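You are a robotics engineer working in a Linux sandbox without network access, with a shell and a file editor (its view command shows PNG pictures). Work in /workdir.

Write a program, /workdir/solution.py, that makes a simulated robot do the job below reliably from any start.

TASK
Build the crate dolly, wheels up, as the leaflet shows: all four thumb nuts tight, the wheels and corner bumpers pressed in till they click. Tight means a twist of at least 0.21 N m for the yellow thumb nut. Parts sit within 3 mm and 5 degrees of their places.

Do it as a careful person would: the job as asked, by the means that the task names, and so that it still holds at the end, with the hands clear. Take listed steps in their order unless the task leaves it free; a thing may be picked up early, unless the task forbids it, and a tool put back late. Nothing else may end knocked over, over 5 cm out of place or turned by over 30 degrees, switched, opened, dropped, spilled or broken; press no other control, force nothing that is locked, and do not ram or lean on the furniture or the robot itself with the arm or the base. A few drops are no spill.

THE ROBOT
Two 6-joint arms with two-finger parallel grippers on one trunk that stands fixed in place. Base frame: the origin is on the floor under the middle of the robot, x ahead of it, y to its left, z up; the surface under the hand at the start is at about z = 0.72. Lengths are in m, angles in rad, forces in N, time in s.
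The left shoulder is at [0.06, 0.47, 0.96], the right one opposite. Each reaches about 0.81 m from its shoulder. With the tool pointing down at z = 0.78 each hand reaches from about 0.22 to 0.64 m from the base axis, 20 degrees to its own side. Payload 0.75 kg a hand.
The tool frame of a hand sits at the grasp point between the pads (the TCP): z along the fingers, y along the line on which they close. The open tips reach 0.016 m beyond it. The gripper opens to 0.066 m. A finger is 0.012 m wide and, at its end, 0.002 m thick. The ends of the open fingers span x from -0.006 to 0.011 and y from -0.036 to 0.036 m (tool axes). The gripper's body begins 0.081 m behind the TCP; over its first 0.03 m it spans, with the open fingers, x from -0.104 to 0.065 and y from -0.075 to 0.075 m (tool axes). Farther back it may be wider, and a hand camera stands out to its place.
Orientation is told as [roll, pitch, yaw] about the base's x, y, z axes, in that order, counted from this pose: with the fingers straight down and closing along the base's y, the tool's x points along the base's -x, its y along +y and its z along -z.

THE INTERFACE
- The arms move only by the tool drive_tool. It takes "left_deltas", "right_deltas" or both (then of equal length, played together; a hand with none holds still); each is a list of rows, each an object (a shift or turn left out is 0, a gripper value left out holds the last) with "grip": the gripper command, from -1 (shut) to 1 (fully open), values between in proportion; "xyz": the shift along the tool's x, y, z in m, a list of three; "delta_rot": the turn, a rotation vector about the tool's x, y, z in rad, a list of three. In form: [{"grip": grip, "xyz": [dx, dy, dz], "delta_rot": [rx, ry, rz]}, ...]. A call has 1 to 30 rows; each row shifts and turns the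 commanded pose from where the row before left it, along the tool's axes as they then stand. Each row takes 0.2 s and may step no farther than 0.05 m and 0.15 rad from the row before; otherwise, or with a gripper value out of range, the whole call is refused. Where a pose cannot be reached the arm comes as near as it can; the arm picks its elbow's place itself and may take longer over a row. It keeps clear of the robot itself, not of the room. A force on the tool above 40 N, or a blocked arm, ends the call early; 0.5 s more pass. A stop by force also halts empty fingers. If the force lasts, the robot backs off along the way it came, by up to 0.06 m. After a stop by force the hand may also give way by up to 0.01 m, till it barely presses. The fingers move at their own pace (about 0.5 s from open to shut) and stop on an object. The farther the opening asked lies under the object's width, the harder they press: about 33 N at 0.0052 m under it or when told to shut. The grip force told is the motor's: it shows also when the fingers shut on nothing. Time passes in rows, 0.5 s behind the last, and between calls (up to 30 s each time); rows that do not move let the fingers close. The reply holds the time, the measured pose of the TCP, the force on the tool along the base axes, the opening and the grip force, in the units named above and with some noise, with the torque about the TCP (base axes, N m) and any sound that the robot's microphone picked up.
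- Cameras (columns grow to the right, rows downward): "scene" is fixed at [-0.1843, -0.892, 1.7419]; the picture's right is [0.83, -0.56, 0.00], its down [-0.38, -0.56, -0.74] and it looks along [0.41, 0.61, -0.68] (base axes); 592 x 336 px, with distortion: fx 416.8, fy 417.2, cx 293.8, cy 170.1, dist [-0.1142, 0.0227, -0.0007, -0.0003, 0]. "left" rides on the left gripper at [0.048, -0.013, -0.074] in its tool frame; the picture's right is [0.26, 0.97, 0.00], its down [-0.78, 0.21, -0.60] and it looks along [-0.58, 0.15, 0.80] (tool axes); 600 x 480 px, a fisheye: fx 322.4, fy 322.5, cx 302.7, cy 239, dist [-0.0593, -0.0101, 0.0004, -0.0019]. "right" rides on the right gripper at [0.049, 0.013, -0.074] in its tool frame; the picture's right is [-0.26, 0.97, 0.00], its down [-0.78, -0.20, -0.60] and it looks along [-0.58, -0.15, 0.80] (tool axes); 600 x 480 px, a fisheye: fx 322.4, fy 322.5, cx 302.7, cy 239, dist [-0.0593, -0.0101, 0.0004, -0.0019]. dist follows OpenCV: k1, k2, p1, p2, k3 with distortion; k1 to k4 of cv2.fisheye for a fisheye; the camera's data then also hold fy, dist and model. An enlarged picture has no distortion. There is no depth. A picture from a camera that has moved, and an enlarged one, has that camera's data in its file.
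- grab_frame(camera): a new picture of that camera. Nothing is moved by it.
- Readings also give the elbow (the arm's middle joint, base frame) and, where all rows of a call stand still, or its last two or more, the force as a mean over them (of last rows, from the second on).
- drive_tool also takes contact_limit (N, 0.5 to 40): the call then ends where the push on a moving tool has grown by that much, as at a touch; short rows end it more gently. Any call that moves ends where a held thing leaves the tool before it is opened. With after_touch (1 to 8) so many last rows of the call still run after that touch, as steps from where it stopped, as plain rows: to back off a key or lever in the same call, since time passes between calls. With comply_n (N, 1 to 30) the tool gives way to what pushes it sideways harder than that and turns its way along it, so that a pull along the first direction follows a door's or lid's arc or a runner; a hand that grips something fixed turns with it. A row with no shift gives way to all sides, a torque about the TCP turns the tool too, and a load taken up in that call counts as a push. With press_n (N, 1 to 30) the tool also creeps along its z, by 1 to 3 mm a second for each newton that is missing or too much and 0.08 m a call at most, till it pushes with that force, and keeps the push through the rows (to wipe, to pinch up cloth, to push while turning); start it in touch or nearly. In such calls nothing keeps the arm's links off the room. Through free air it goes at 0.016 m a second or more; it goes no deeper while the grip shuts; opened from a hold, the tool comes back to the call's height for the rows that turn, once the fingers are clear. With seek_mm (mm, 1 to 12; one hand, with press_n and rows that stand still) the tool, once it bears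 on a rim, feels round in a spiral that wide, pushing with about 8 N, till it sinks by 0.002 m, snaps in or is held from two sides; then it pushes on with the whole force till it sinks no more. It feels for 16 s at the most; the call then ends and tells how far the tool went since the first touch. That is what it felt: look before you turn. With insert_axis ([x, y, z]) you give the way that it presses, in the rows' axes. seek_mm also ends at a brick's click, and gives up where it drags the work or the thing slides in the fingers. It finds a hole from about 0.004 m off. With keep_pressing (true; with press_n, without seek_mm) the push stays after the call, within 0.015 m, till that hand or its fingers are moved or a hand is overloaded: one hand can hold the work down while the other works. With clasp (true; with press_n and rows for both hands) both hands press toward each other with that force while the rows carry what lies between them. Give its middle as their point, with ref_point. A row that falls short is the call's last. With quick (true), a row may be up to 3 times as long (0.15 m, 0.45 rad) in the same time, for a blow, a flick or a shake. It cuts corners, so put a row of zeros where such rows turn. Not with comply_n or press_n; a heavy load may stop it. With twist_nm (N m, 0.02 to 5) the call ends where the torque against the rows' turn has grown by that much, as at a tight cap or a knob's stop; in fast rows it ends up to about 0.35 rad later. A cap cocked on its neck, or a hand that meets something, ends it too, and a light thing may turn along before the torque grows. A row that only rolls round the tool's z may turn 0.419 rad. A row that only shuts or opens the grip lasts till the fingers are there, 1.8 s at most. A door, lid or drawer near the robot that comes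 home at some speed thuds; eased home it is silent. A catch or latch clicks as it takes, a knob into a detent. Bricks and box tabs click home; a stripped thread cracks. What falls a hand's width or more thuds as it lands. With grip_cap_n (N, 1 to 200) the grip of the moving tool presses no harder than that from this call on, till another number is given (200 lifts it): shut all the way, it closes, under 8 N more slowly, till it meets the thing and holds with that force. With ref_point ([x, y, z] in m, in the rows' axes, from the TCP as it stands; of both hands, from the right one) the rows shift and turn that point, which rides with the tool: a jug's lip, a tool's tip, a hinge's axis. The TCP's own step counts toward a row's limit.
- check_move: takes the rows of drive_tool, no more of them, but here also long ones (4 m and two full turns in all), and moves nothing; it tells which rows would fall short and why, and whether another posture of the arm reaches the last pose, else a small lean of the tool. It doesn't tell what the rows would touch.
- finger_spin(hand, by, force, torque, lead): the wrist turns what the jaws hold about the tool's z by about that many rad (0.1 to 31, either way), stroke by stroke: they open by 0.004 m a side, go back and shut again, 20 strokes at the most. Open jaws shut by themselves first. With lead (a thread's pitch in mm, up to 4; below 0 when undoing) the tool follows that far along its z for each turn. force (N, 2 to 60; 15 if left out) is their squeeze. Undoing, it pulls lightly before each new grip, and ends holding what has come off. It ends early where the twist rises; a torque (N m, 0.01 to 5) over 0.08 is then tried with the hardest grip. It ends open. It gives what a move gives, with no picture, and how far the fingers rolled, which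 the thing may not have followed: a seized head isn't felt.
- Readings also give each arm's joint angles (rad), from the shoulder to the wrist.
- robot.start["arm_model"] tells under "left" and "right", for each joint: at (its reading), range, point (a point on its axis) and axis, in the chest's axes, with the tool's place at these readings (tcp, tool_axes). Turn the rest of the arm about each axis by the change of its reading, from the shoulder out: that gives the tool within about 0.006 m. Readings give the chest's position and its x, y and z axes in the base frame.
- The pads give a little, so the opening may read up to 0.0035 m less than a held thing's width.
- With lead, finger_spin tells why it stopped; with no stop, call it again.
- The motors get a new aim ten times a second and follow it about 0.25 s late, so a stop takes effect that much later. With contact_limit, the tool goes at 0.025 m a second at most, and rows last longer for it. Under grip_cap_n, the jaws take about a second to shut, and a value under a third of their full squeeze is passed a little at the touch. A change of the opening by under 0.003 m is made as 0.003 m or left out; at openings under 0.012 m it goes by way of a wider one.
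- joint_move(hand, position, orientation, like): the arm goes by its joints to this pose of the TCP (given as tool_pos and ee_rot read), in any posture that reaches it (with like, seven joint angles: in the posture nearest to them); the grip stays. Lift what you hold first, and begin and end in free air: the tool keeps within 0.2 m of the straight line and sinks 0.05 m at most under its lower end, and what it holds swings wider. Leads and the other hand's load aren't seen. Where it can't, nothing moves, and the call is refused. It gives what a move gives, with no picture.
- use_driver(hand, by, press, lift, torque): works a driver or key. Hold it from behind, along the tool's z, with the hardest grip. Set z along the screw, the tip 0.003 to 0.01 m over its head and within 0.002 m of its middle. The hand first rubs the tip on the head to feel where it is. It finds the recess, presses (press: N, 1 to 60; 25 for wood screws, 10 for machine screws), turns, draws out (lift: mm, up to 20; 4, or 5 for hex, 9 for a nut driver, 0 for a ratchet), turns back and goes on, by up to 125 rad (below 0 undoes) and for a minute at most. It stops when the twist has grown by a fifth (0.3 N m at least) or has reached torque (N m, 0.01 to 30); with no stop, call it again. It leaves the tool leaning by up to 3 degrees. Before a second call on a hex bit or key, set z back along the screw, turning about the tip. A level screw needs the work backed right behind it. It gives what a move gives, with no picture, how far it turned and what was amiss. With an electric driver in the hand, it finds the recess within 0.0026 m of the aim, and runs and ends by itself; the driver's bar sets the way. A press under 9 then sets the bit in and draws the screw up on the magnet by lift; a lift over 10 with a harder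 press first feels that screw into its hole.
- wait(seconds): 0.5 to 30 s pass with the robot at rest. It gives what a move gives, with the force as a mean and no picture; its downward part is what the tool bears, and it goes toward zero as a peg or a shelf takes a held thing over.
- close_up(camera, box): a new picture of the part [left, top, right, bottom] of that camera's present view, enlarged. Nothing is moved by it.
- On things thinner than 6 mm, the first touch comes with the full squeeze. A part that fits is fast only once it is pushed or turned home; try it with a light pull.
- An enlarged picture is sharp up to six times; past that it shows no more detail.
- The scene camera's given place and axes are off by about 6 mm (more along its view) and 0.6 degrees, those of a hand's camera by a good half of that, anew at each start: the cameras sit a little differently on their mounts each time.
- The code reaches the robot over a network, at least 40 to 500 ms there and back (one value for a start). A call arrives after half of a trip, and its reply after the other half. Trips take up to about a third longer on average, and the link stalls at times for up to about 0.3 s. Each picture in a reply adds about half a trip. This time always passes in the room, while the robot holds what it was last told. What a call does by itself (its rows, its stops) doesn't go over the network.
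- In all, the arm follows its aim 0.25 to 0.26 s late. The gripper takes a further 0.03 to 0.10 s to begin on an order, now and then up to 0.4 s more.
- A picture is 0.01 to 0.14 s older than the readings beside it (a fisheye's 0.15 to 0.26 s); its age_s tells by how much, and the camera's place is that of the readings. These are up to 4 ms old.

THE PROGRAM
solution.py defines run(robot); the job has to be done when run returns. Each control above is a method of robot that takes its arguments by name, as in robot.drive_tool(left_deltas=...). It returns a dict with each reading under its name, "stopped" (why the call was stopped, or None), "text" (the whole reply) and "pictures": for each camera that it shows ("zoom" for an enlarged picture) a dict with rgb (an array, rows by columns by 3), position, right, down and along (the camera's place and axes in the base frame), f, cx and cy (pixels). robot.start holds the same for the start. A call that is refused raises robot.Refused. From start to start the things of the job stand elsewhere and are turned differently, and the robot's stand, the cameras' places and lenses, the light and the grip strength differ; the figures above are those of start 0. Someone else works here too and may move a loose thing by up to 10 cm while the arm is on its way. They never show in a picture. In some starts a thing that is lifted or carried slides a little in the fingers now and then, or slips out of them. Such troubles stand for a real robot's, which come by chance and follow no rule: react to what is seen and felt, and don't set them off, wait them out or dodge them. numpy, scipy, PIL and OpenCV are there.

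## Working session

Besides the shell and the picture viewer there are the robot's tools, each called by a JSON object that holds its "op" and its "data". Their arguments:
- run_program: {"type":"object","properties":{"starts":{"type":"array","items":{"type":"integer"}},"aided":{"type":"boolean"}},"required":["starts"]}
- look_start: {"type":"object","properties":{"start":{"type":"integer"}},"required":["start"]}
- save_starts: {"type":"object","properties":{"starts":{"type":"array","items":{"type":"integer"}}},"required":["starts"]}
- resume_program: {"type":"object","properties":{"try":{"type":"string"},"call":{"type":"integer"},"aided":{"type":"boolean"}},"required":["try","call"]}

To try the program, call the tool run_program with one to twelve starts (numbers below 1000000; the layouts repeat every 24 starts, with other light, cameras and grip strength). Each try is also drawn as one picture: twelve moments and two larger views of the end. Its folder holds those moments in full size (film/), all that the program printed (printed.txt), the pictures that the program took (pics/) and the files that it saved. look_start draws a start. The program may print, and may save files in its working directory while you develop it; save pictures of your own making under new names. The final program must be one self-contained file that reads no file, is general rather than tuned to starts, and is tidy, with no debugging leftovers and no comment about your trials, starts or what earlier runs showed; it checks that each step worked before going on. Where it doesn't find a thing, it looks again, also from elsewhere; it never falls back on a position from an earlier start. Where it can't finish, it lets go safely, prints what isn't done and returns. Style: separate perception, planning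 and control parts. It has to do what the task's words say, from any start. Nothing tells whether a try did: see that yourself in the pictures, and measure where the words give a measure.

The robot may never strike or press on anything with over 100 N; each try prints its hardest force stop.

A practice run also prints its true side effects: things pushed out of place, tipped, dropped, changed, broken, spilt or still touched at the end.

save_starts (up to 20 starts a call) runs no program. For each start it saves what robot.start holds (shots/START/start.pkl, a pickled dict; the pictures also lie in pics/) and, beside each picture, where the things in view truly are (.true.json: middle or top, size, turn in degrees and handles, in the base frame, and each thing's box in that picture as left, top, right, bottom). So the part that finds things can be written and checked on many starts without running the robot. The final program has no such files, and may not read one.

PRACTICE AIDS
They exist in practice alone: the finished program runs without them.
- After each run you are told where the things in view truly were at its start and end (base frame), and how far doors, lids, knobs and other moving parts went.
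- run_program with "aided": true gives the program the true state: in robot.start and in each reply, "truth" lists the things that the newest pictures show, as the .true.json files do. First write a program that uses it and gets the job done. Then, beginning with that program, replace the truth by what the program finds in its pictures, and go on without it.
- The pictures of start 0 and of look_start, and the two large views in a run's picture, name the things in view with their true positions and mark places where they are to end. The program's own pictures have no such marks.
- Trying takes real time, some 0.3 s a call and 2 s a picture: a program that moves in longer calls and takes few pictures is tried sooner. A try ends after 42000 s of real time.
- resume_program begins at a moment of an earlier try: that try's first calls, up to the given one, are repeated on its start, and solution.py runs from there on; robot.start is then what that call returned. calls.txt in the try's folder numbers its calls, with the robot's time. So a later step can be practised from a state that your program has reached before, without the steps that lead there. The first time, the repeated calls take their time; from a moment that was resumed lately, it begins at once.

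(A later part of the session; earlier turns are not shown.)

View /workdir/tmp/a.png

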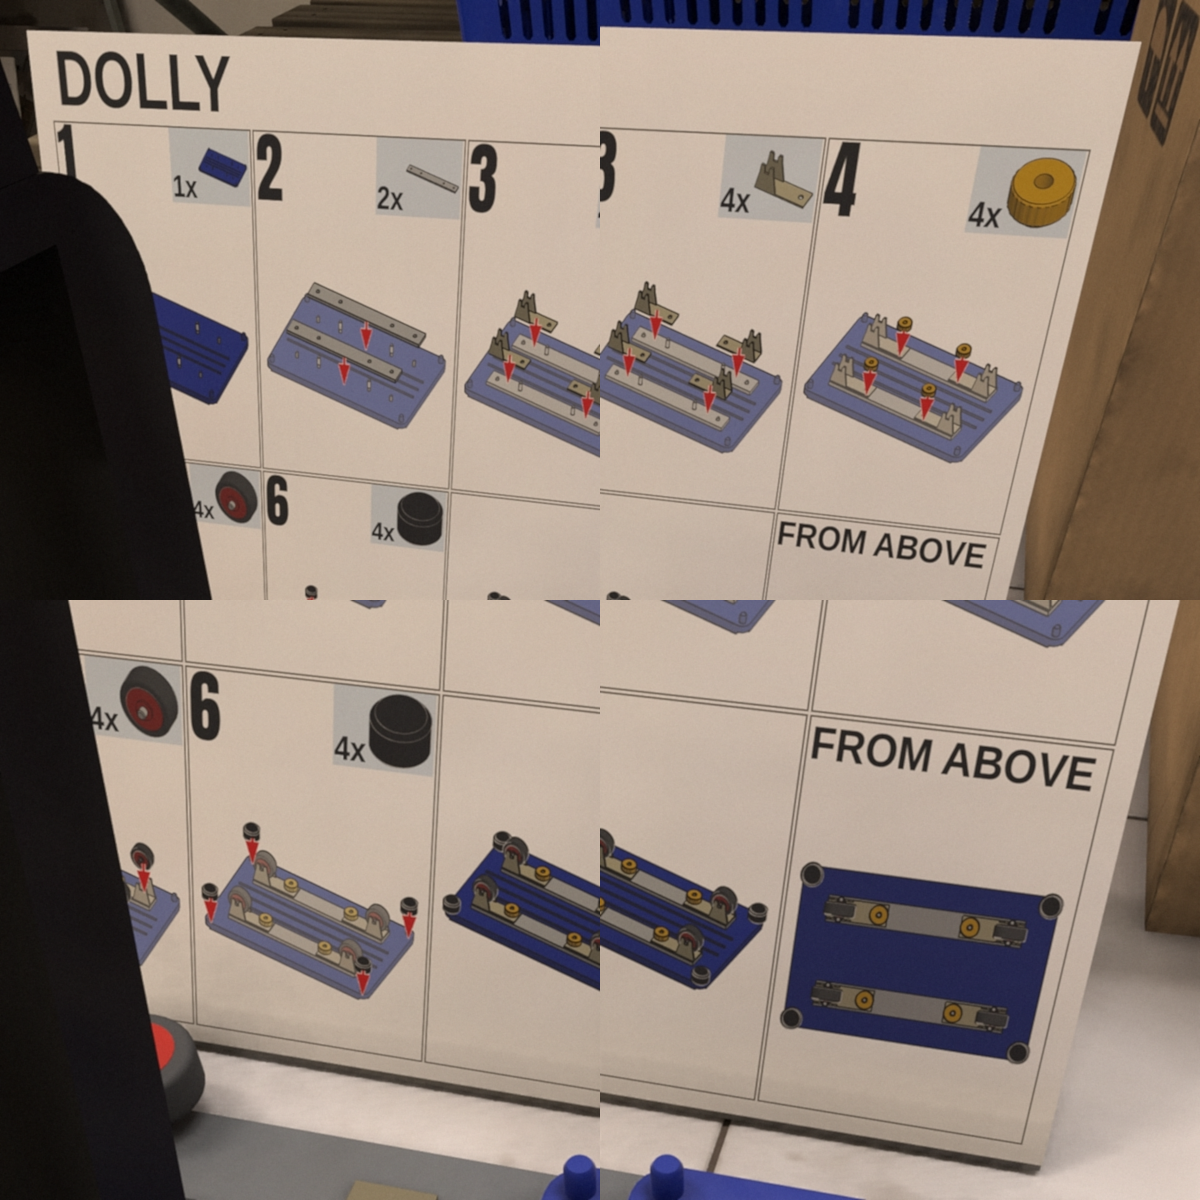

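View /workdir/tmp/b.png

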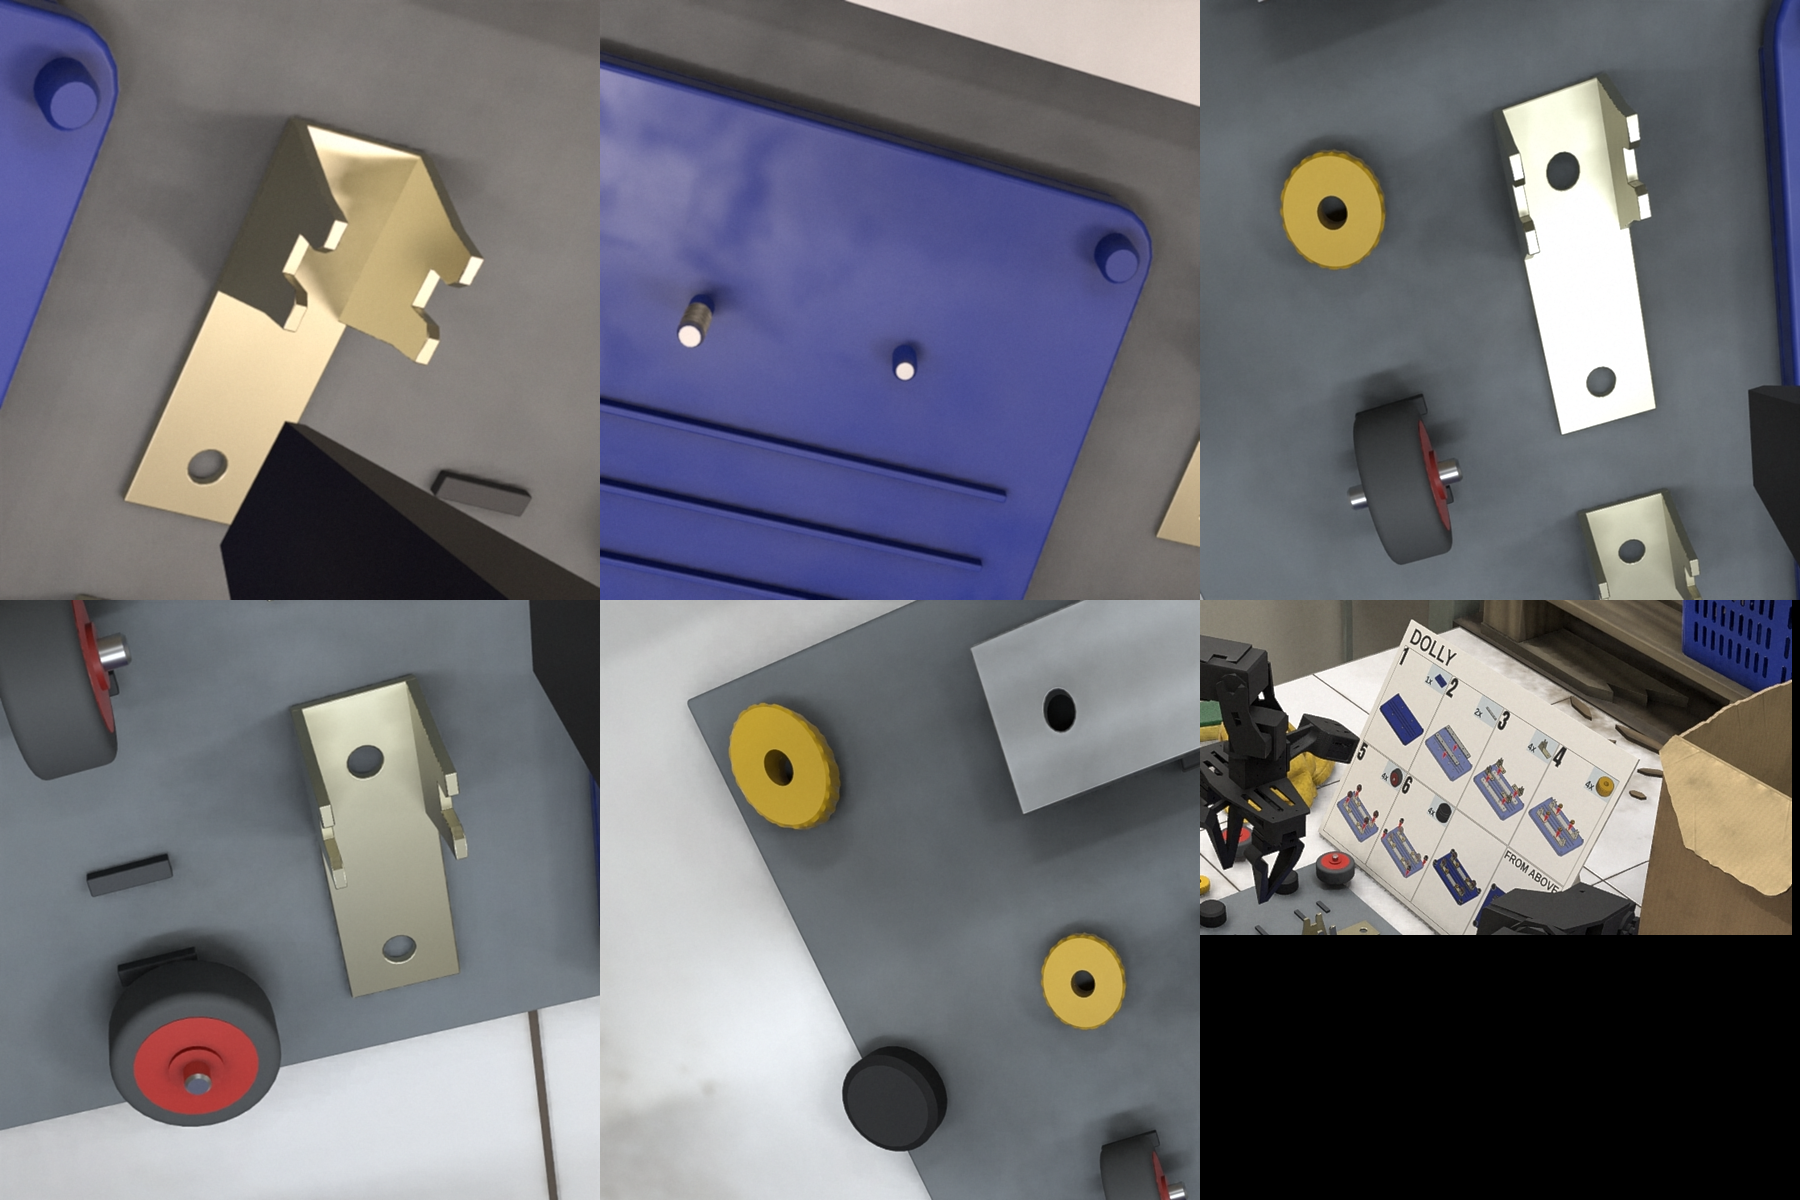

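```bash
cd /workdir; cat > tmp/truth.py <<'EOF'
import json,glob,pickle
def truth(s):
    T={}
    for f in glob.glob(f'/workdir/shots/{s}/pics/*.true.json'):
        for t in json.load(open(f))['things']:
            T[(t['name'],tuple(t['centre']))]=t
    return [T[k] for k in sorted(T)]
if __name__=='__main__':
    names=set()
    for s in range(24):
        T=truth(s)
        print('---',s,len(T))
        for n in sorted({t['name'] for t in T}):
            names.add(n)
            print('  ',n[:14],' | '.join('%d,%d,%d y%d%s'%(t['centre'][0]*1000+.5,round(t['centre'][1]*1000),round(t['centre'][2]*1000),t['yaw'],' T%d'%t['tilt'] if t['tilt'] else '') for t in T if t['name']==n))
    print(names)
EOF
python3 tmp/truth.py
```

```text
--- 0 16
   corner bumper 395,-440,736 y124 | 436,355,736 y-78 | 547,363,736 y-90
   dolly brace 307,-202,740 y-90 | 307,142,740 y-90
   dolly wheel 457,-358,751 y-90 | 541,473,739 y72 T90 | 610,340,745 y-20 T90
   wheel fork 415,-288,747 y-90 | 415,228,747 y-90 | 542,-288,747 y-90 | 542,228,747 y-90
   yellow thumb n 249,135,728 y79 | 295,-425,734 y109 | 377,-355,734 y-90 | 456,426,728 y94
--- 1 16
   corner bumper 337,352,734 y-52 T12 | 547,313,736 y-90 | 603,-524,730 y-42
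   dolly brace 307,-252,740 y-90 | 307,92,740 y-90
   dolly wheel 457,-408,751 y-90 | 570,423,739 y91 T90 | 606,255,745 y-88 T90
   wheel fork 415,-338,747 y-90 | 416,178,747 y-90 | 542,-338,747 y-90 | 543,178,747 y-90
   yellow thumb n 318,298,734 y89 | 377,-405,734 y-90 | 401,243,734 y26 | 545,-529,728 y175
--- 2 16
   corner bumper 295,389,736 y38 | 457,-485,730 y-59 | 547,363,736 y-90
   dolly brace 307,-202,740 y-90 | 307,142,740 y-90
   dolly wheel 457,-358,751 y-90 | 487,439,739 y-55 T90 | 547,298,751 y-90
   wheel fork 399,307,747 y176 | 415,-288,747 y-90 | 542,-288,747 y-90 | 542,228,747 y-90
   yellow thumb n 377,-420,734 y-90 | 377,-355,734 y-90 | 452,280,734 y-9 | 471,346,734 y111
--- 3 16
   corner bumper 413,-392,736 y-114 | 467,498,730 y-68 | 597,413,736 y-90
   dolly brace 357,-152,740 y-90 | 357,192,740 y-90
   dolly wheel 464,417,745 y83 T90 | 507,-308,751 y-90 | 595,358,745 y167 T90
   wheel fork 465,-238,747 y-90 | 465,320,747 y17 | 593,278,747 y-90 | 632,-248,747 y-80
   yellow thumb n 427,-305,734 y-90 | 523,428,734 y78 | 548,519,728 y76 | 671,-387,731 y-89 T33
--- 4 16
   corner bumper 436,-422,730 y65 | 503,506,730 y13 | 607,405,736 y-158
   dolly brace 307,-152,740 y-90 | 307,192,740 y-90
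   dolly wheel 282,436,745 y131 T90 | 429,-304,745 y-79 T90 | 505,391,745 y116 T90
   wheel fork 415,-238,747 y-90 | 424,295,747 y12 | 542,-238,747 y-90 | 543,278,747 y-90
   yellow thumb n 333,521,728 y113 | 354,450,728 y78 T3 | 377,-305,734 y-90 | 515,-337,734 y171
--- 5 16
   corner bumper 500,408,736 y-1 | 674,414,736 y-180 | 729,-433,730 y81
   dolly brace 407,-152,740 y-90 | 407,192,740 y-90
   dolly wheel 486,464,739 y5 T90 | 557,-308,751 y-90 | 691,340,745 y10 T90
   wheel fork 515,-238,747 y-90 | 516,278,747 y-90 | 642,-238,747 y-90 | 643,278,747 y-90
   yellow thumb n 388,487,728 y-164 | 391,-382,734 y-8 | 499,-313,734 y-145 | 634,494,728 y96
--- 6 16
   corner bumper 535,343,730 y-173 | 620,267,736 y-64 | 651,-532,736 y112
   dolly brace 357,-302,740 y-90 | 357,42,740 y-90
   dolly wheel 507,-458,751 y-90 | 597,198,751 y-90 | 697,-463,739 y-11 T90
   wheel fork 466,128,747 y-90 | 474,-401,747 y88 | 592,-388,747 y-90 | 593,128,747 y-90
   yellow thumb n 301,106,728 y-121 | 369,256,734 y127 | 427,-455,734 y-90 | 515,-579,728 y-114
--- 7 16
   corner bumper 336,-375,736 y3 | 451,286,736 y-113 | 664,332,736 y86
   dolly brace 357,-152,740 y-90 | 357,192,740 y-90
   dolly wheel 434,364,745 y-110 T90 | 507,-308,751 y-90 | 597,348,751 y-90
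   wheel fork 470,-222,747 y-104 | 478,486,741 y-87 | 592,-238,747 y-90 | 637,258,747 y-90
   yellow thumb n 293,80,728 y54 | 296,211,728 y114 | 416,-395,734 y46 | 427,-305,734 y-90
--- 8 16
   corner bumper 539,-507,735 y172 T15 | 574,412,730 y60 | 597,313,736 y-90
   dolly brace 357,-252,740 y-90 | 357,92,740 y-90
   dolly wheel 507,-408,751 y-90 | 510,305,745 y-168 T90 | 656,273,745 y71 T90
   wheel fork 465,-338,747 y-90 | 465,178,747 y-90 | 601,-339,747 y84 | 604,180,747 y81
   yellow thumb n 336,-508,731 y143 T35 | 403,305,734 y-116 | 427,-405,734 y-90 | 646,397,728 y-13
--- 9 16
   corner bumper 251,202,730 y154 | 323,-482,730 y171 | 524,368,736 y135
   dolly brace 307,-202,740 y-90 | 307,142,740 y-90
   dolly wheel 403,434,739 y92 T90 | 457,-358,751 y-90 | 504,290,745 y20 T90
   wheel fork 416,228,747 y-90 | 439,-271,747 y84 | 543,228,747 y-90 | 557,-275,747 y77
   yellow thumb n 273,431,728 y-73 | 368,352,734 y-64 | 373,-336,734 y96 | 584,-412,734 y-97
--- 10 16
   corner bumper 443,336,730 y55 | 638,-583,730 y179 | 647,263,736 y-90
   dolly brace 407,-302,740 y-90 | 407,42,740 y-90
   dolly wheel 531,139,745 y-83 T90 | 557,-458,751 y-90 | 647,198,751 y-90
   wheel fork 515,-388,747 y-90 | 587,384,741 y9 | 642,128,747 y-90 | 648,-389,747 y63
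   yellow thumb n 360,-379,728 y-175 T3 | 386,259,734 y166 | 502,212,734 y102 | 725,-579,728 y-12
--- 11 16
   corner bumper 414,-436,736 y-15 | 460,404,734 y79 T11 | 568,362,736 y-150
   dolly brace 307,-202,740 y-90 | 307,142,740 y-90
   dolly wheel 405,299,745 y-161 T90 | 457,-358,751 y-90 | 547,298,751 y-90
   wheel fork 410,-306,747 y92 | 415,228,747 y-90 | 542,-288,747 y-90 | 542,228,747 y-90
   yellow thumb n 292,359,734 y-82 | 319,437,728 y-122 | 377,-355,734 y-90 | 603,-428,734 y-15
--- 12 16
   corner bumper 346,428,736 y-5 | 597,413,736 y-90 | 680,-343,734 y-48 T11
   dolly brace 357,-152,740 y-90 | 357,192,740 y-90
   dolly wheel 474,347,745 y110 T90 | 507,-308,751 y-90 | 630,343,745 y-29 T90
   wheel fork 465,-238,747 y-90 | 466,278,747 y-90 | 592,-238,747 y-90 | 593,278,747 y-90
   yellow thumb n 340,-433,728 y125 | 398,513,728 y-110 | 446,-309,734 y55 | 485,518,728 y97
--- 13 16
   corner bumper 294,-495,736 y80 | 297,283,736 y-161 | 547,263,736 y-90
   dolly brace 307,-302,740 y-90 | 307,42,740 y-90
   dolly wheel 374,204,745 y-138 T90 | 457,-458,751 y-90 | 549,185,745 y-84 T90
   wheel fork 415,-388,747 y-90 | 421,298,746 y-75 T11 | 542,-388,747 y-90 | 542,128,747 y-90
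   yellow thumb n 241,140,728 y41 | 377,-455,734 y-90 | 482,-558,731 y110 T33 | 623,349,728 y-74
--- 14 16
   corner bumper 622,500,730 y-177 | 705,336,736 y-85 | 745,-333,730 y-61
   dolly brace 407,-152,740 y-90 | 407,192,740 y-90
   dolly wheel 471,484,739 y-30 T90 | 557,-308,751 y-90 | 706,418,745 y-80 T90
   wheel fork 515,-238,747 y-90 | 516,278,747 y-90 | 642,-238,747 y-90 | 643,278,747 y-90
   yellow thumb n 417,-434,728 y-68 | 443,407,734 y170 | 477,-305,734 y-90 | 526,346,734 y-148
--- 15 16
   corner bumper 372,490,730 y-11 | 446,-428,730 y-51 | 669,376,736 y176 T18
   dolly brace 357,-152,740 y-90 | 357,192,740 y-90
   dolly wheel 472,-302,745 y-169 T90 | 566,515,739 y-155 T90 | 567,391,745 y136 T90
   wheel fork 465,-238,747 y-90 | 465,278,747 y-90 | 592,-238,747 y-90 | 592,278,747 y-90
   yellow thumb n 297,333,728 y-100 | 337,425,734 y-161 | 410,-288,734 y-19 | 672,-422,728 y48
--- 16 16
   corner bumper 350,393,736 y2 | 592,-410,734 y-166 T14 | 660,358,736 y139
   dolly brace 357,-152,740 y-90 | 357,192,740 y-90
   dolly wheel 506,393,745 y-72 T90 | 507,-308,751 y-90 | 576,304,745 y-65 T90
   wheel fork 465,-238,747 y-90 | 466,278,747 y-90 | 611,-237,747 y92 | 625,481,744 y41 T4
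   yellow thumb n 381,520,728 y-175 | 427,-305,734 y-90 | 444,-426,728 y-159 | 482,486,728 y30
--- 17 16
   corner bumper 267,415,730 y19 | 368,-482,730 y103 | 592,311,736 y3
   dolly brace 307,-202,740 y-90 | 307,142,740 y-90
   dolly wheel 464,435,739 y-12 T90 | 509,290,745 y-29 T90 | 626,-360,741 y0 T126
   wheel fork 393,327,747 y-75 | 415,-288,747 y-90 | 543,228,747 y-90 | 600,-276,747 y-82
   yellow thumb n 248,139,728 y165 | 290,-432,734 y77 | 330,429,728 y175 | 377,-355,734 y-90
--- 18 16
   corner bumper 533,439,736 y16 | 584,-359,735 y19 T14 | 629,457,736 y-90
   dolly brace 407,-102,740 y-90 | 407,242,740 y-90
   dolly wheel 557,-258,751 y-90 | 634,565,739 y-77 T90 | 694,389,745 y-42 T90
   wheel fork 430,483,747 y-69 | 515,-188,747 y-90 | 642,-188,747 y-90 | 643,328,747 y-90
   yellow thumb n 347,402,728 y9 | 348,205,728 y-158 | 462,-237,734 y80 | 495,-382,728 y65
--- 19 16
   corner bumper 479,425,730 y134 | 547,-504,736 y-63 T19 | 692,307,736 y69
   dolly brace 407,-252,740 y-90 | 407,92,740 y-90
   dolly wheel 557,-408,751 y-90 | 568,409,739 y-141 T90 | 612,301,745 y126 T90
   wheel fork 513,219,747 y-162 | 515,-338,747 y-90 | 642,-338,747 y-90 | 642,178,747 y-90
   yellow thumb n 348,167,728 y-96 | 410,-521,728 y142 | 433,285,734 y-97 | 477,-405,734 y-90
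--- 20 16
   corner bumper 465,430,736 y96 | 524,383,736 y87 | 542,-393,736 y113
   dolly brace 307,-152,740 y-90 | 307,192,740 y-90
   dolly wheel 407,449,739 y78 T90 | 603,341,745 y-82 T90 | 648,-306,739 y-89 T90
   wheel fork 319,442,747 y-123 T9 | 415,-238,747 y-90 | 542,-238,747 y-90 | 543,278,747 y-90
   yellow thumb n 245,257,728 y1 | 377,-305,734 y-90 | 389,527,728 y21 | 473,-408,731 y129 T35
--- 21 16
   corner bumper 450,331,736 y144 | 558,306,736 y-151 | 676,-439,734 y-50 T13
   dolly brace 357,-202,740 y-90 | 357,142,740 y-90
   dolly wheel 302,158,739 y84 T90 | 507,-358,751 y-90 | 657,294,745 y104 T90
   wheel fork 465,-288,747 y-90 | 466,228,747 y-90 | 593,228,747 y-90 | 630,-279,747 y-78
   yellow thumb n 295,215,728 y-80 | 354,-484,728 y-172 | 380,386,734 y-78 | 427,-355,734 y-90
--- 22 16
   corner bumper 388,382,730 y-5 | 496,-532,730 y-136 | 597,313,736 y-90
   dolly brace 357,-252,740 y-90 | 357,92,740 y-90
   dolly wheel 507,-408,751 y-90 | 584,392,739 y80 T90 | 654,289,745 y-97 T90
   wheel fork 465,-338,747 y-90 | 466,210,747 y9 | 592,-338,747 y-90 | 638,169,747 y-93
   yellow thumb n 325,289,734 y-70 | 372,-439,734 y111 | 427,-405,734 y-90 | 512,371,728 y-94
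--- 23 16
   corner bumper 464,291,736 y41 | 529,-482,730 y-2 | 650,362,736 y-76
   dolly brace 357,-202,740 y-90 | 357,142,740 y-90
   dolly wheel 542,459,739 y84 T90 | 549,-360,745 y-90 T90 | 556,342,745 y171 T90
   wheel fork 331,356,747 y86 | 465,-288,747 y-90 | 593,228,747 y-90 | 610,-270,747 y103
   yellow thumb n 394,-404,734 y32 | 413,226,734 y58 | 443,-338,734 y-31 | 443,450,728 y170
{'dolly wheel', 'wheel fork', 'yellow thumb nut', 'dolly brace', 'corner bumper'}
```

```bash
cd /workdir; cat > tmp/ortho.py <<'EOF'
import pickle,cv2,numpy as np,sys
def project(p,P):
    R=np.array([p['right'],p['down'],p['along']]); X=(P-p['position'])@R.T
    x=X[...,0]/X[...,2]; y=X[...,1]/X[...,2]
    d=p.get('dist')
    if d is None: return np.stack([p['f']*x+p['cx'],p['f']*y+p['cy']],-1)
    if p['model']=='fisheye':
        r=np.hypot(X[...,0],X[...,1]); th=np.arctan2(r,X[...,2]); t=th*(1+d[0]*th**2+d[1]*th**4+d[2]*th**6+d[3]*th**8)
        x=X[...,0]/r*t; y=X[...,1]/r*t
    else:
        r2=x*x+y*y; k=1+d[0]*r2+d[1]*r2*r2+d[4]*r2**3
        x,y=x*k+2*d[2]*x*y+d[3]*(r2+2*x*x), y*k+d[2]*(r2+2*y*y)+2*d[3]*x*y
    return np.stack([p['f']*x+p['cx'],p['fy']*y+p['cy']],-1)
def ortho(p,z=0.73,res=0.002,xr=(0.15,0.95),yr=(-0.75,0.75)):
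    xs=np.arange(xr[1],xr[0],-res); ys=np.arange(yr[1],yr[0],-res)
    P=np.stack(np.broadcast_arrays(xs[:,None],ys[None,:],z),-1)
    uv=project(p,P).astype(np.float32)
    return cv2.remap(p['rgb'][:,:,::-1],uv[...,0],uv[...,1],cv2.INTER_CUBIC)
if __name__=='__main__':
  for k in range(3):
    ims=[]
    for s in range(8*k,8*k+8):
        d=pickle.load(open(f'shots/{s}/start.pkl','rb'))
        im=ortho(d['pictures']['scene']).copy(); cv2.putText(im,str(s),(10,30),0,1,(0,255,0),2); ims.append(im)
    cv2.imwrite(f'tmp/o{k}.png',np.vstack([np.hstack(ims[i:i+2]) for i in (0,2,4,6)]))
EOF
python3 tmp/ortho.py
```

```text
(no output)
```

View /workdir/tmp/o0.png

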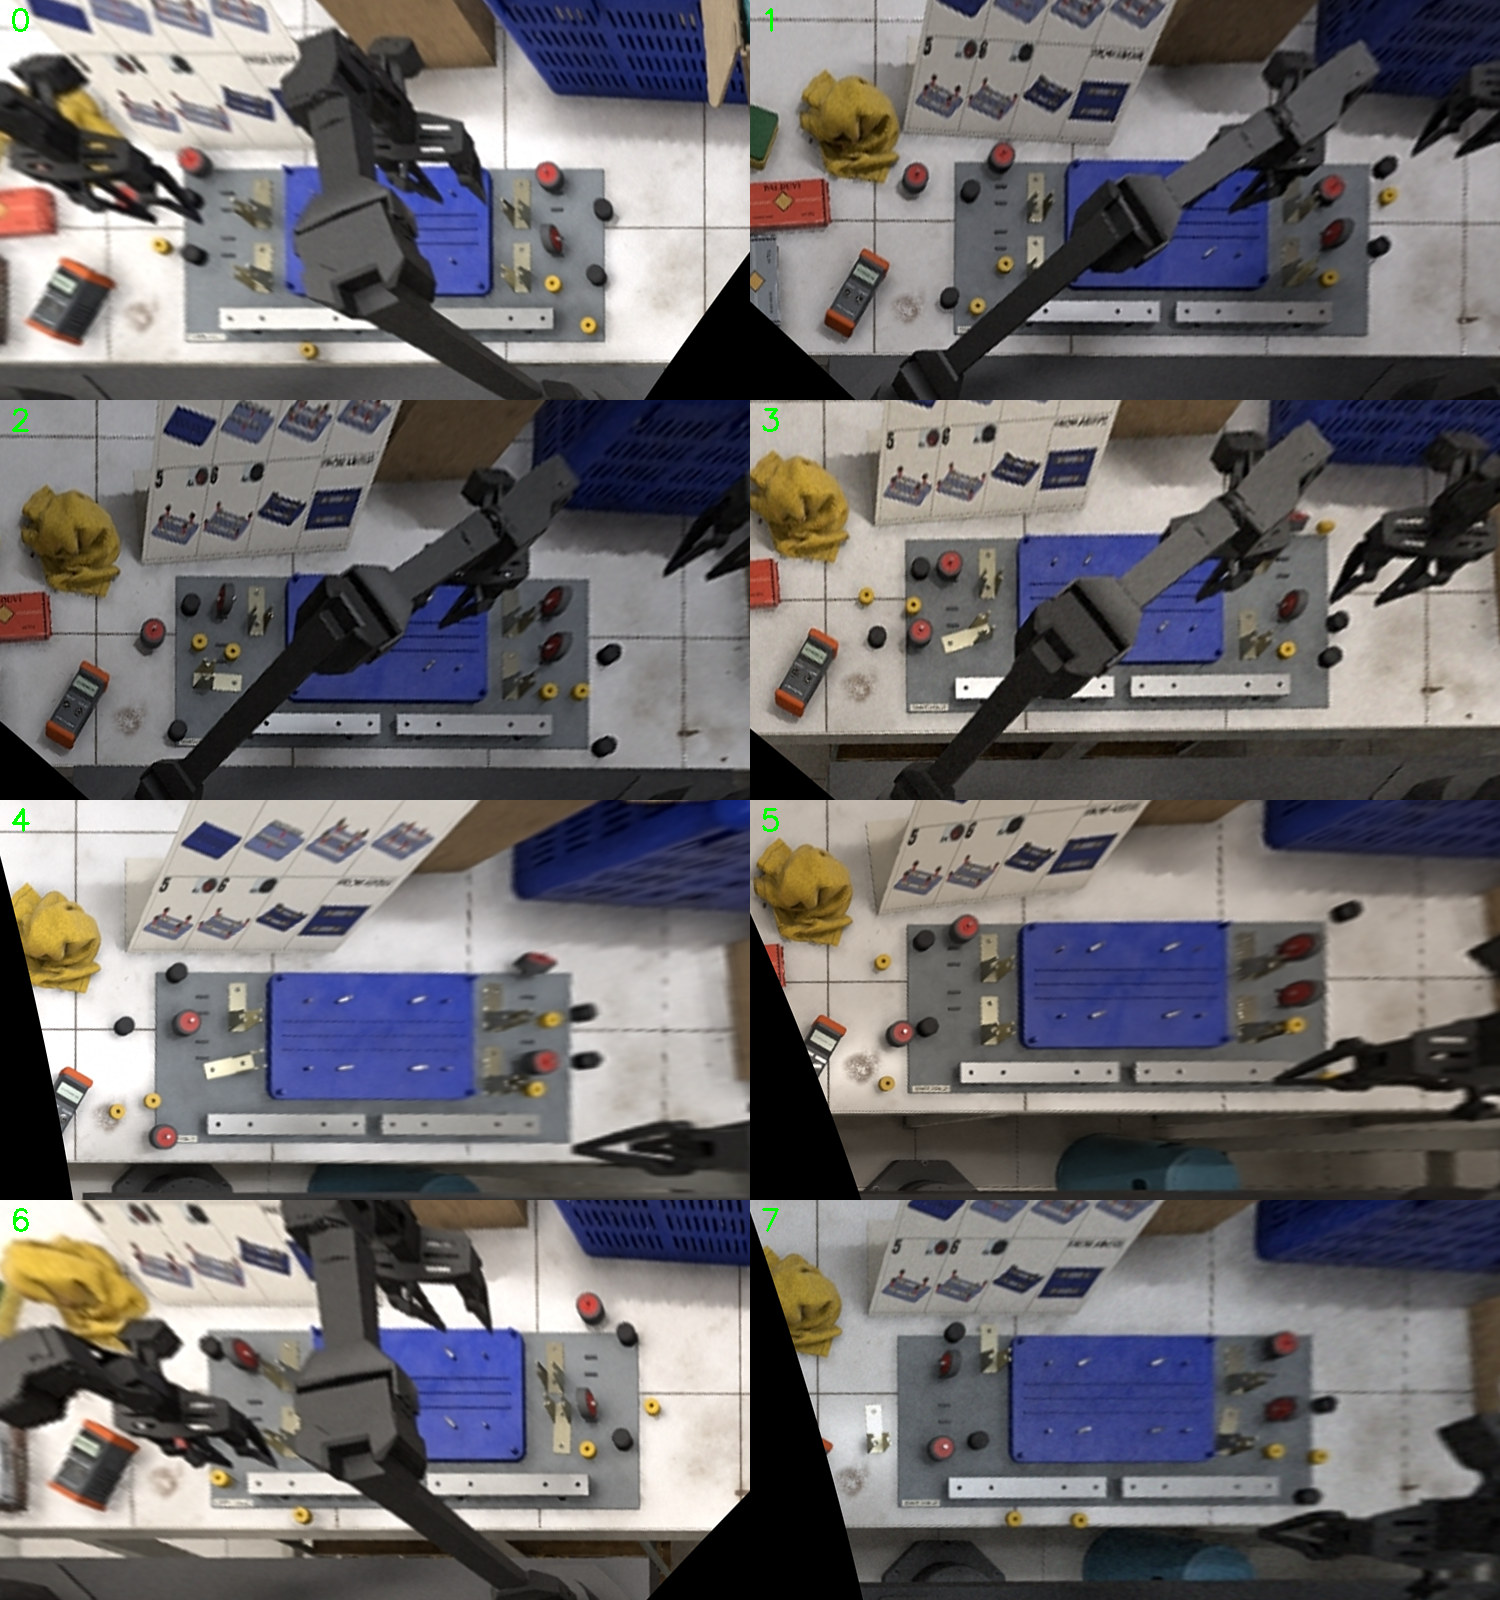

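View /workdir/tmp/o1.png

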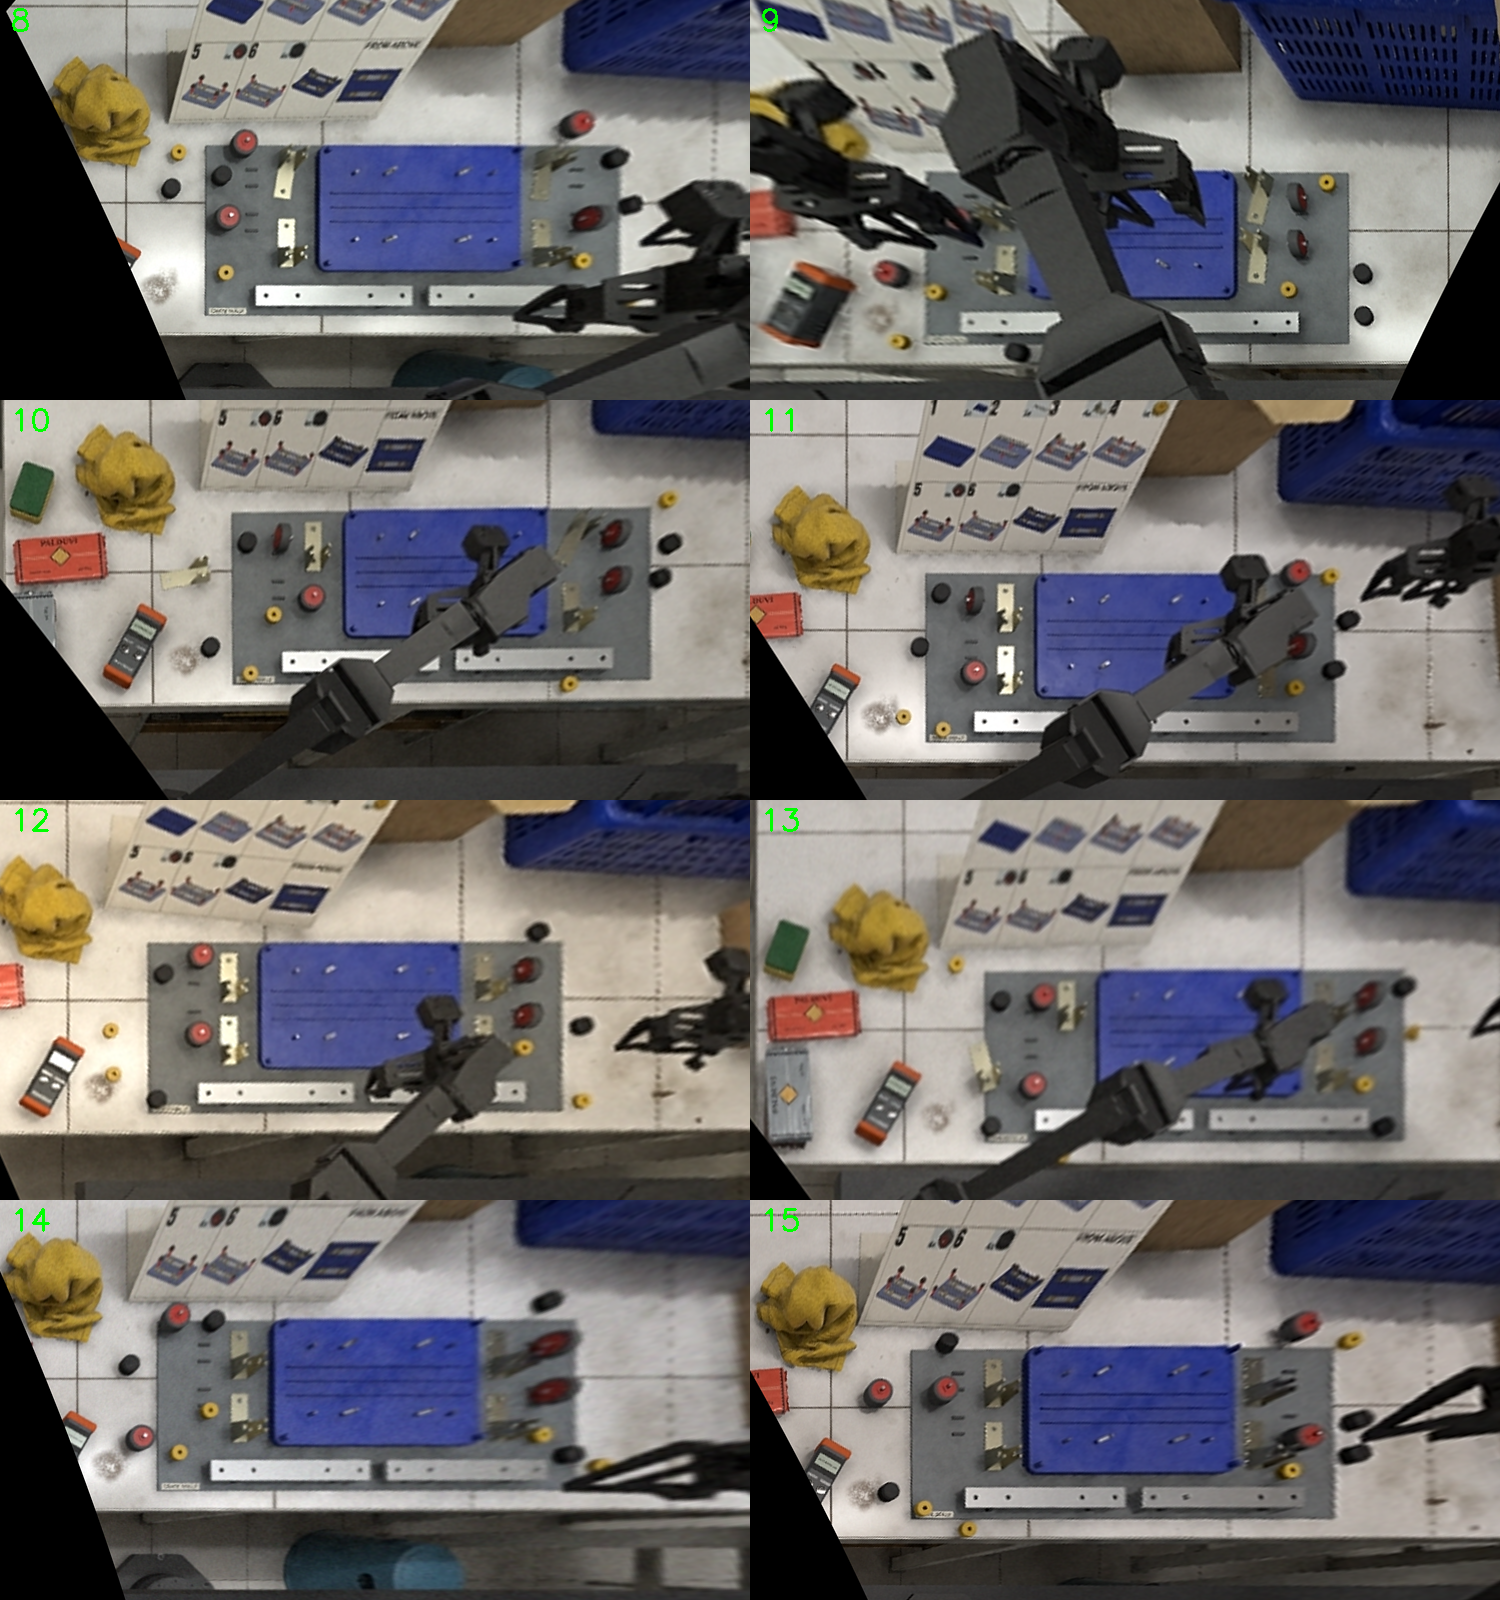

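View /workdir/tmp/o2.png

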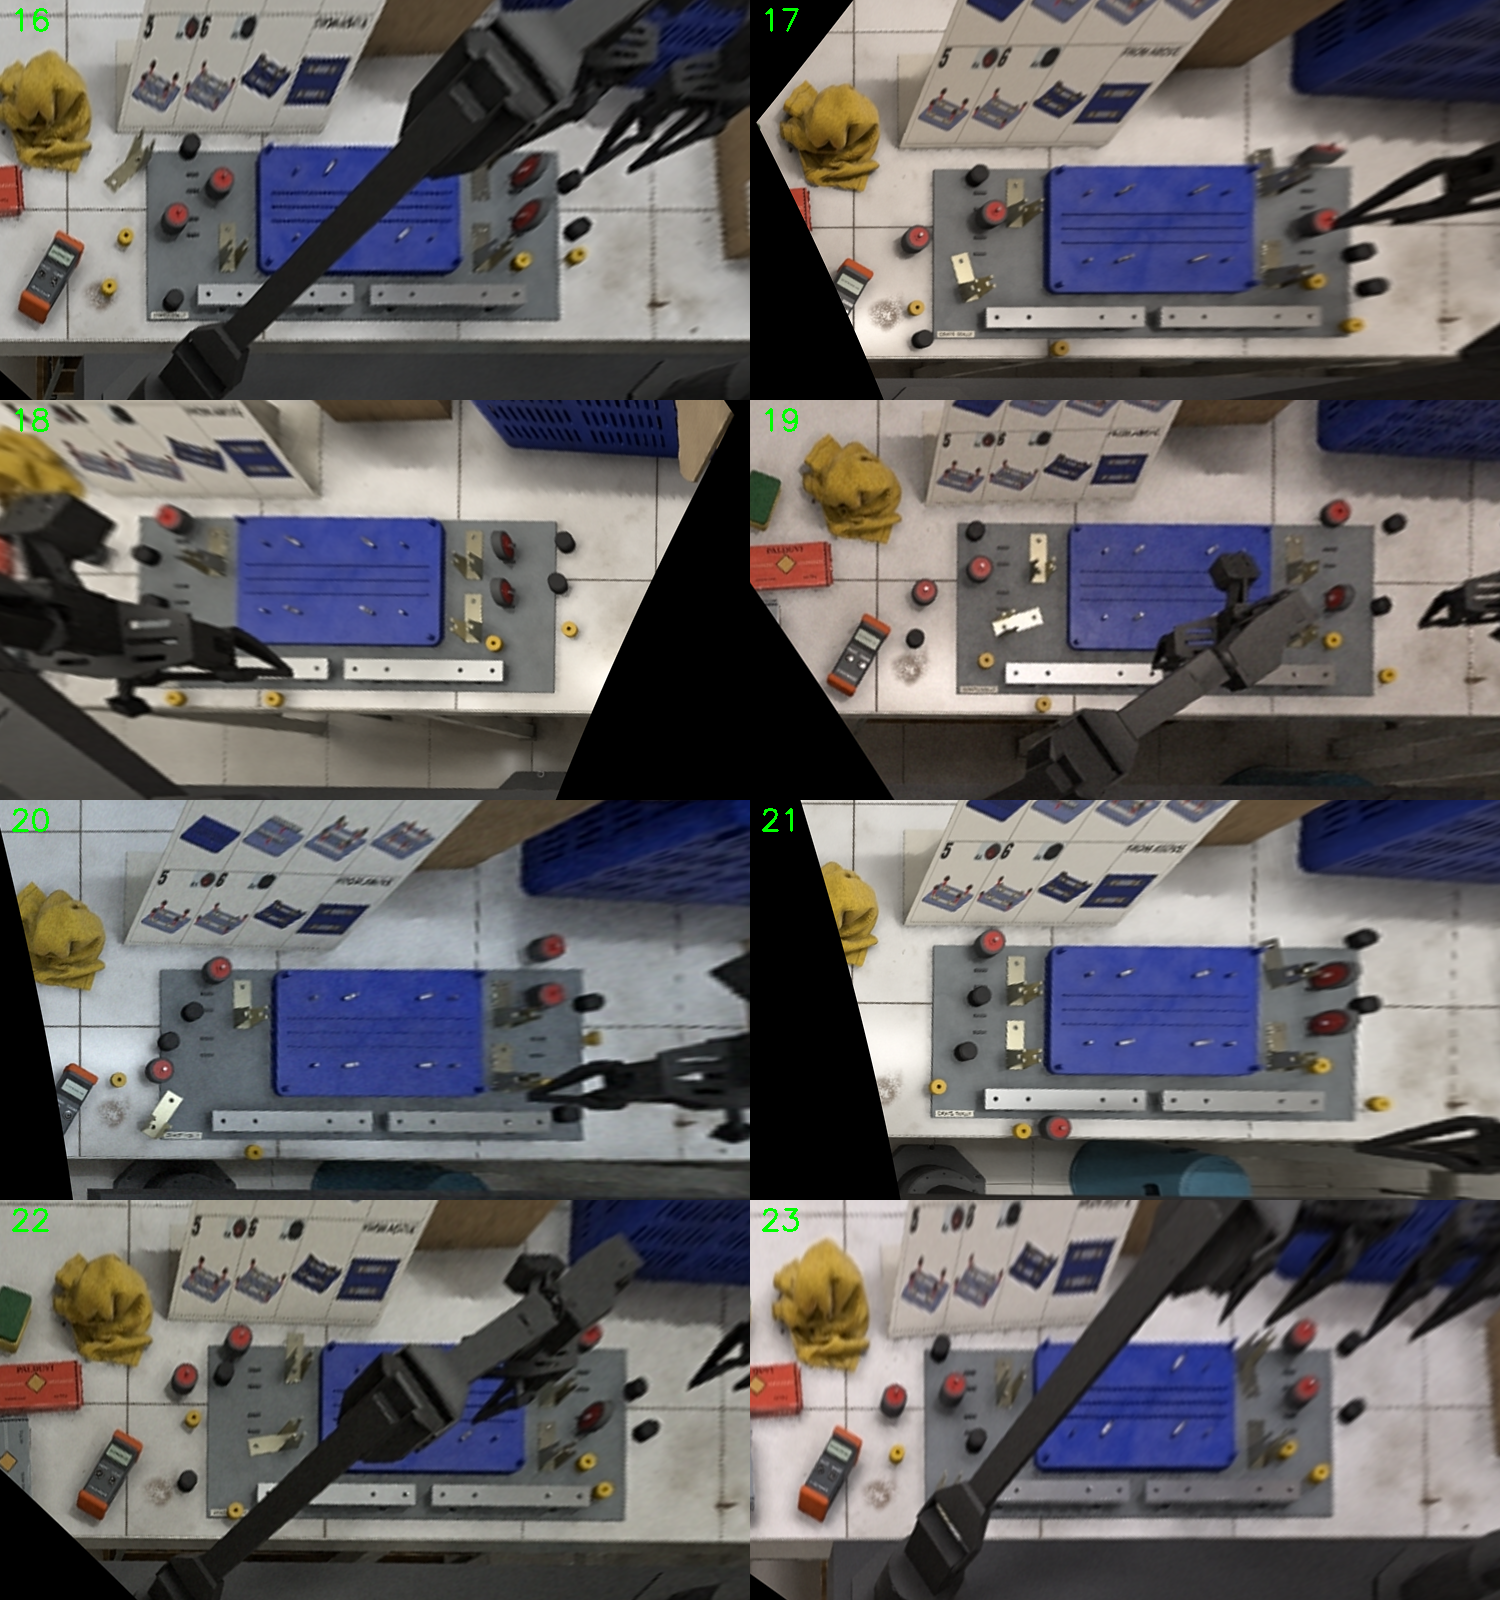

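```bash
cd /workdir
cat > solution.py <<'EOF'
import numpy as np, time, os, sys
from scipy.spatial.transform import Rotation as Rot
def show(tag,r,h='left'):
    print(tag,'t',r['time'],r[h+'_tool_pos'],r[h+'_ee_rot'],'F',r[h+'_contact_force'],'q',r[h+'_joint angles'],r['stopped'],list(r.get('pictures',{})), 'wall %.1f'%(time.time()-T0))
def run(robot):
    global T0
    T0=time.time()
    print(os.getcwd(), sys.path, os.cpu_count(), [m for m in dir(robot) if not m.startswith('_')])
    show('start',robot.start)
    def d(xyz,n=1,rot=(0,0,0),still=0):
        return robot.drive_tool(left_deltas=[{"xyz":list(xyz),"delta_rot":list(rot)}]*n+[{"xyz":[0,0,0]}]*still)
    r=d((0,0,0)); show('zero',r); print(r['text'])
    r=d((0,0,0)); show('zero',r)
    r=d((-0.02,0,0),4); show('x+80',r); print(r['text'])
    r=d((0,0,0)); show('zero',r)
    r=d((0,0,0)); show('zero',r)
    r=d((0,0,0.02),5); show('z-100',r)
    r=d((0,0,0)); show('zero',r)
    for i in range(8):
        r=d((0,0.001,0)); show('y+1',r)
    for i in range(8):
        r=d((0,-0.001,0)); show('y-1',r)
    for i in range(8):
        r=d((-0.001,0,0)); show('x+1',r)
    for i in range(8):
        r=d((0.001,0,0)); show('x-1',r)
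    for i in range(8):
        r=d((0,0,-0.001)); show('z+1',r)
    for i in range(8):
        r=d((0,0,0.001)); show('z-1',r)
    r=robot.joint_move(hand='left',position=[0.45,0.1,0.9],orientation=[0,0,-1.57]); show('jm',r); print(r['text'])
    r=d((0,0,0)); show('zero',r)
    r=robot.grab_frame(camera='left'); print(r['text'],r.keys(),time.time()-T0)
    r=robot.check_move(left_deltas=[{"xyz":[0,0,0.1]},{"xyz":[0.7,0,0.0]}]); print(r, time.time()-T0)
EOF
```

```text
(no output)
```

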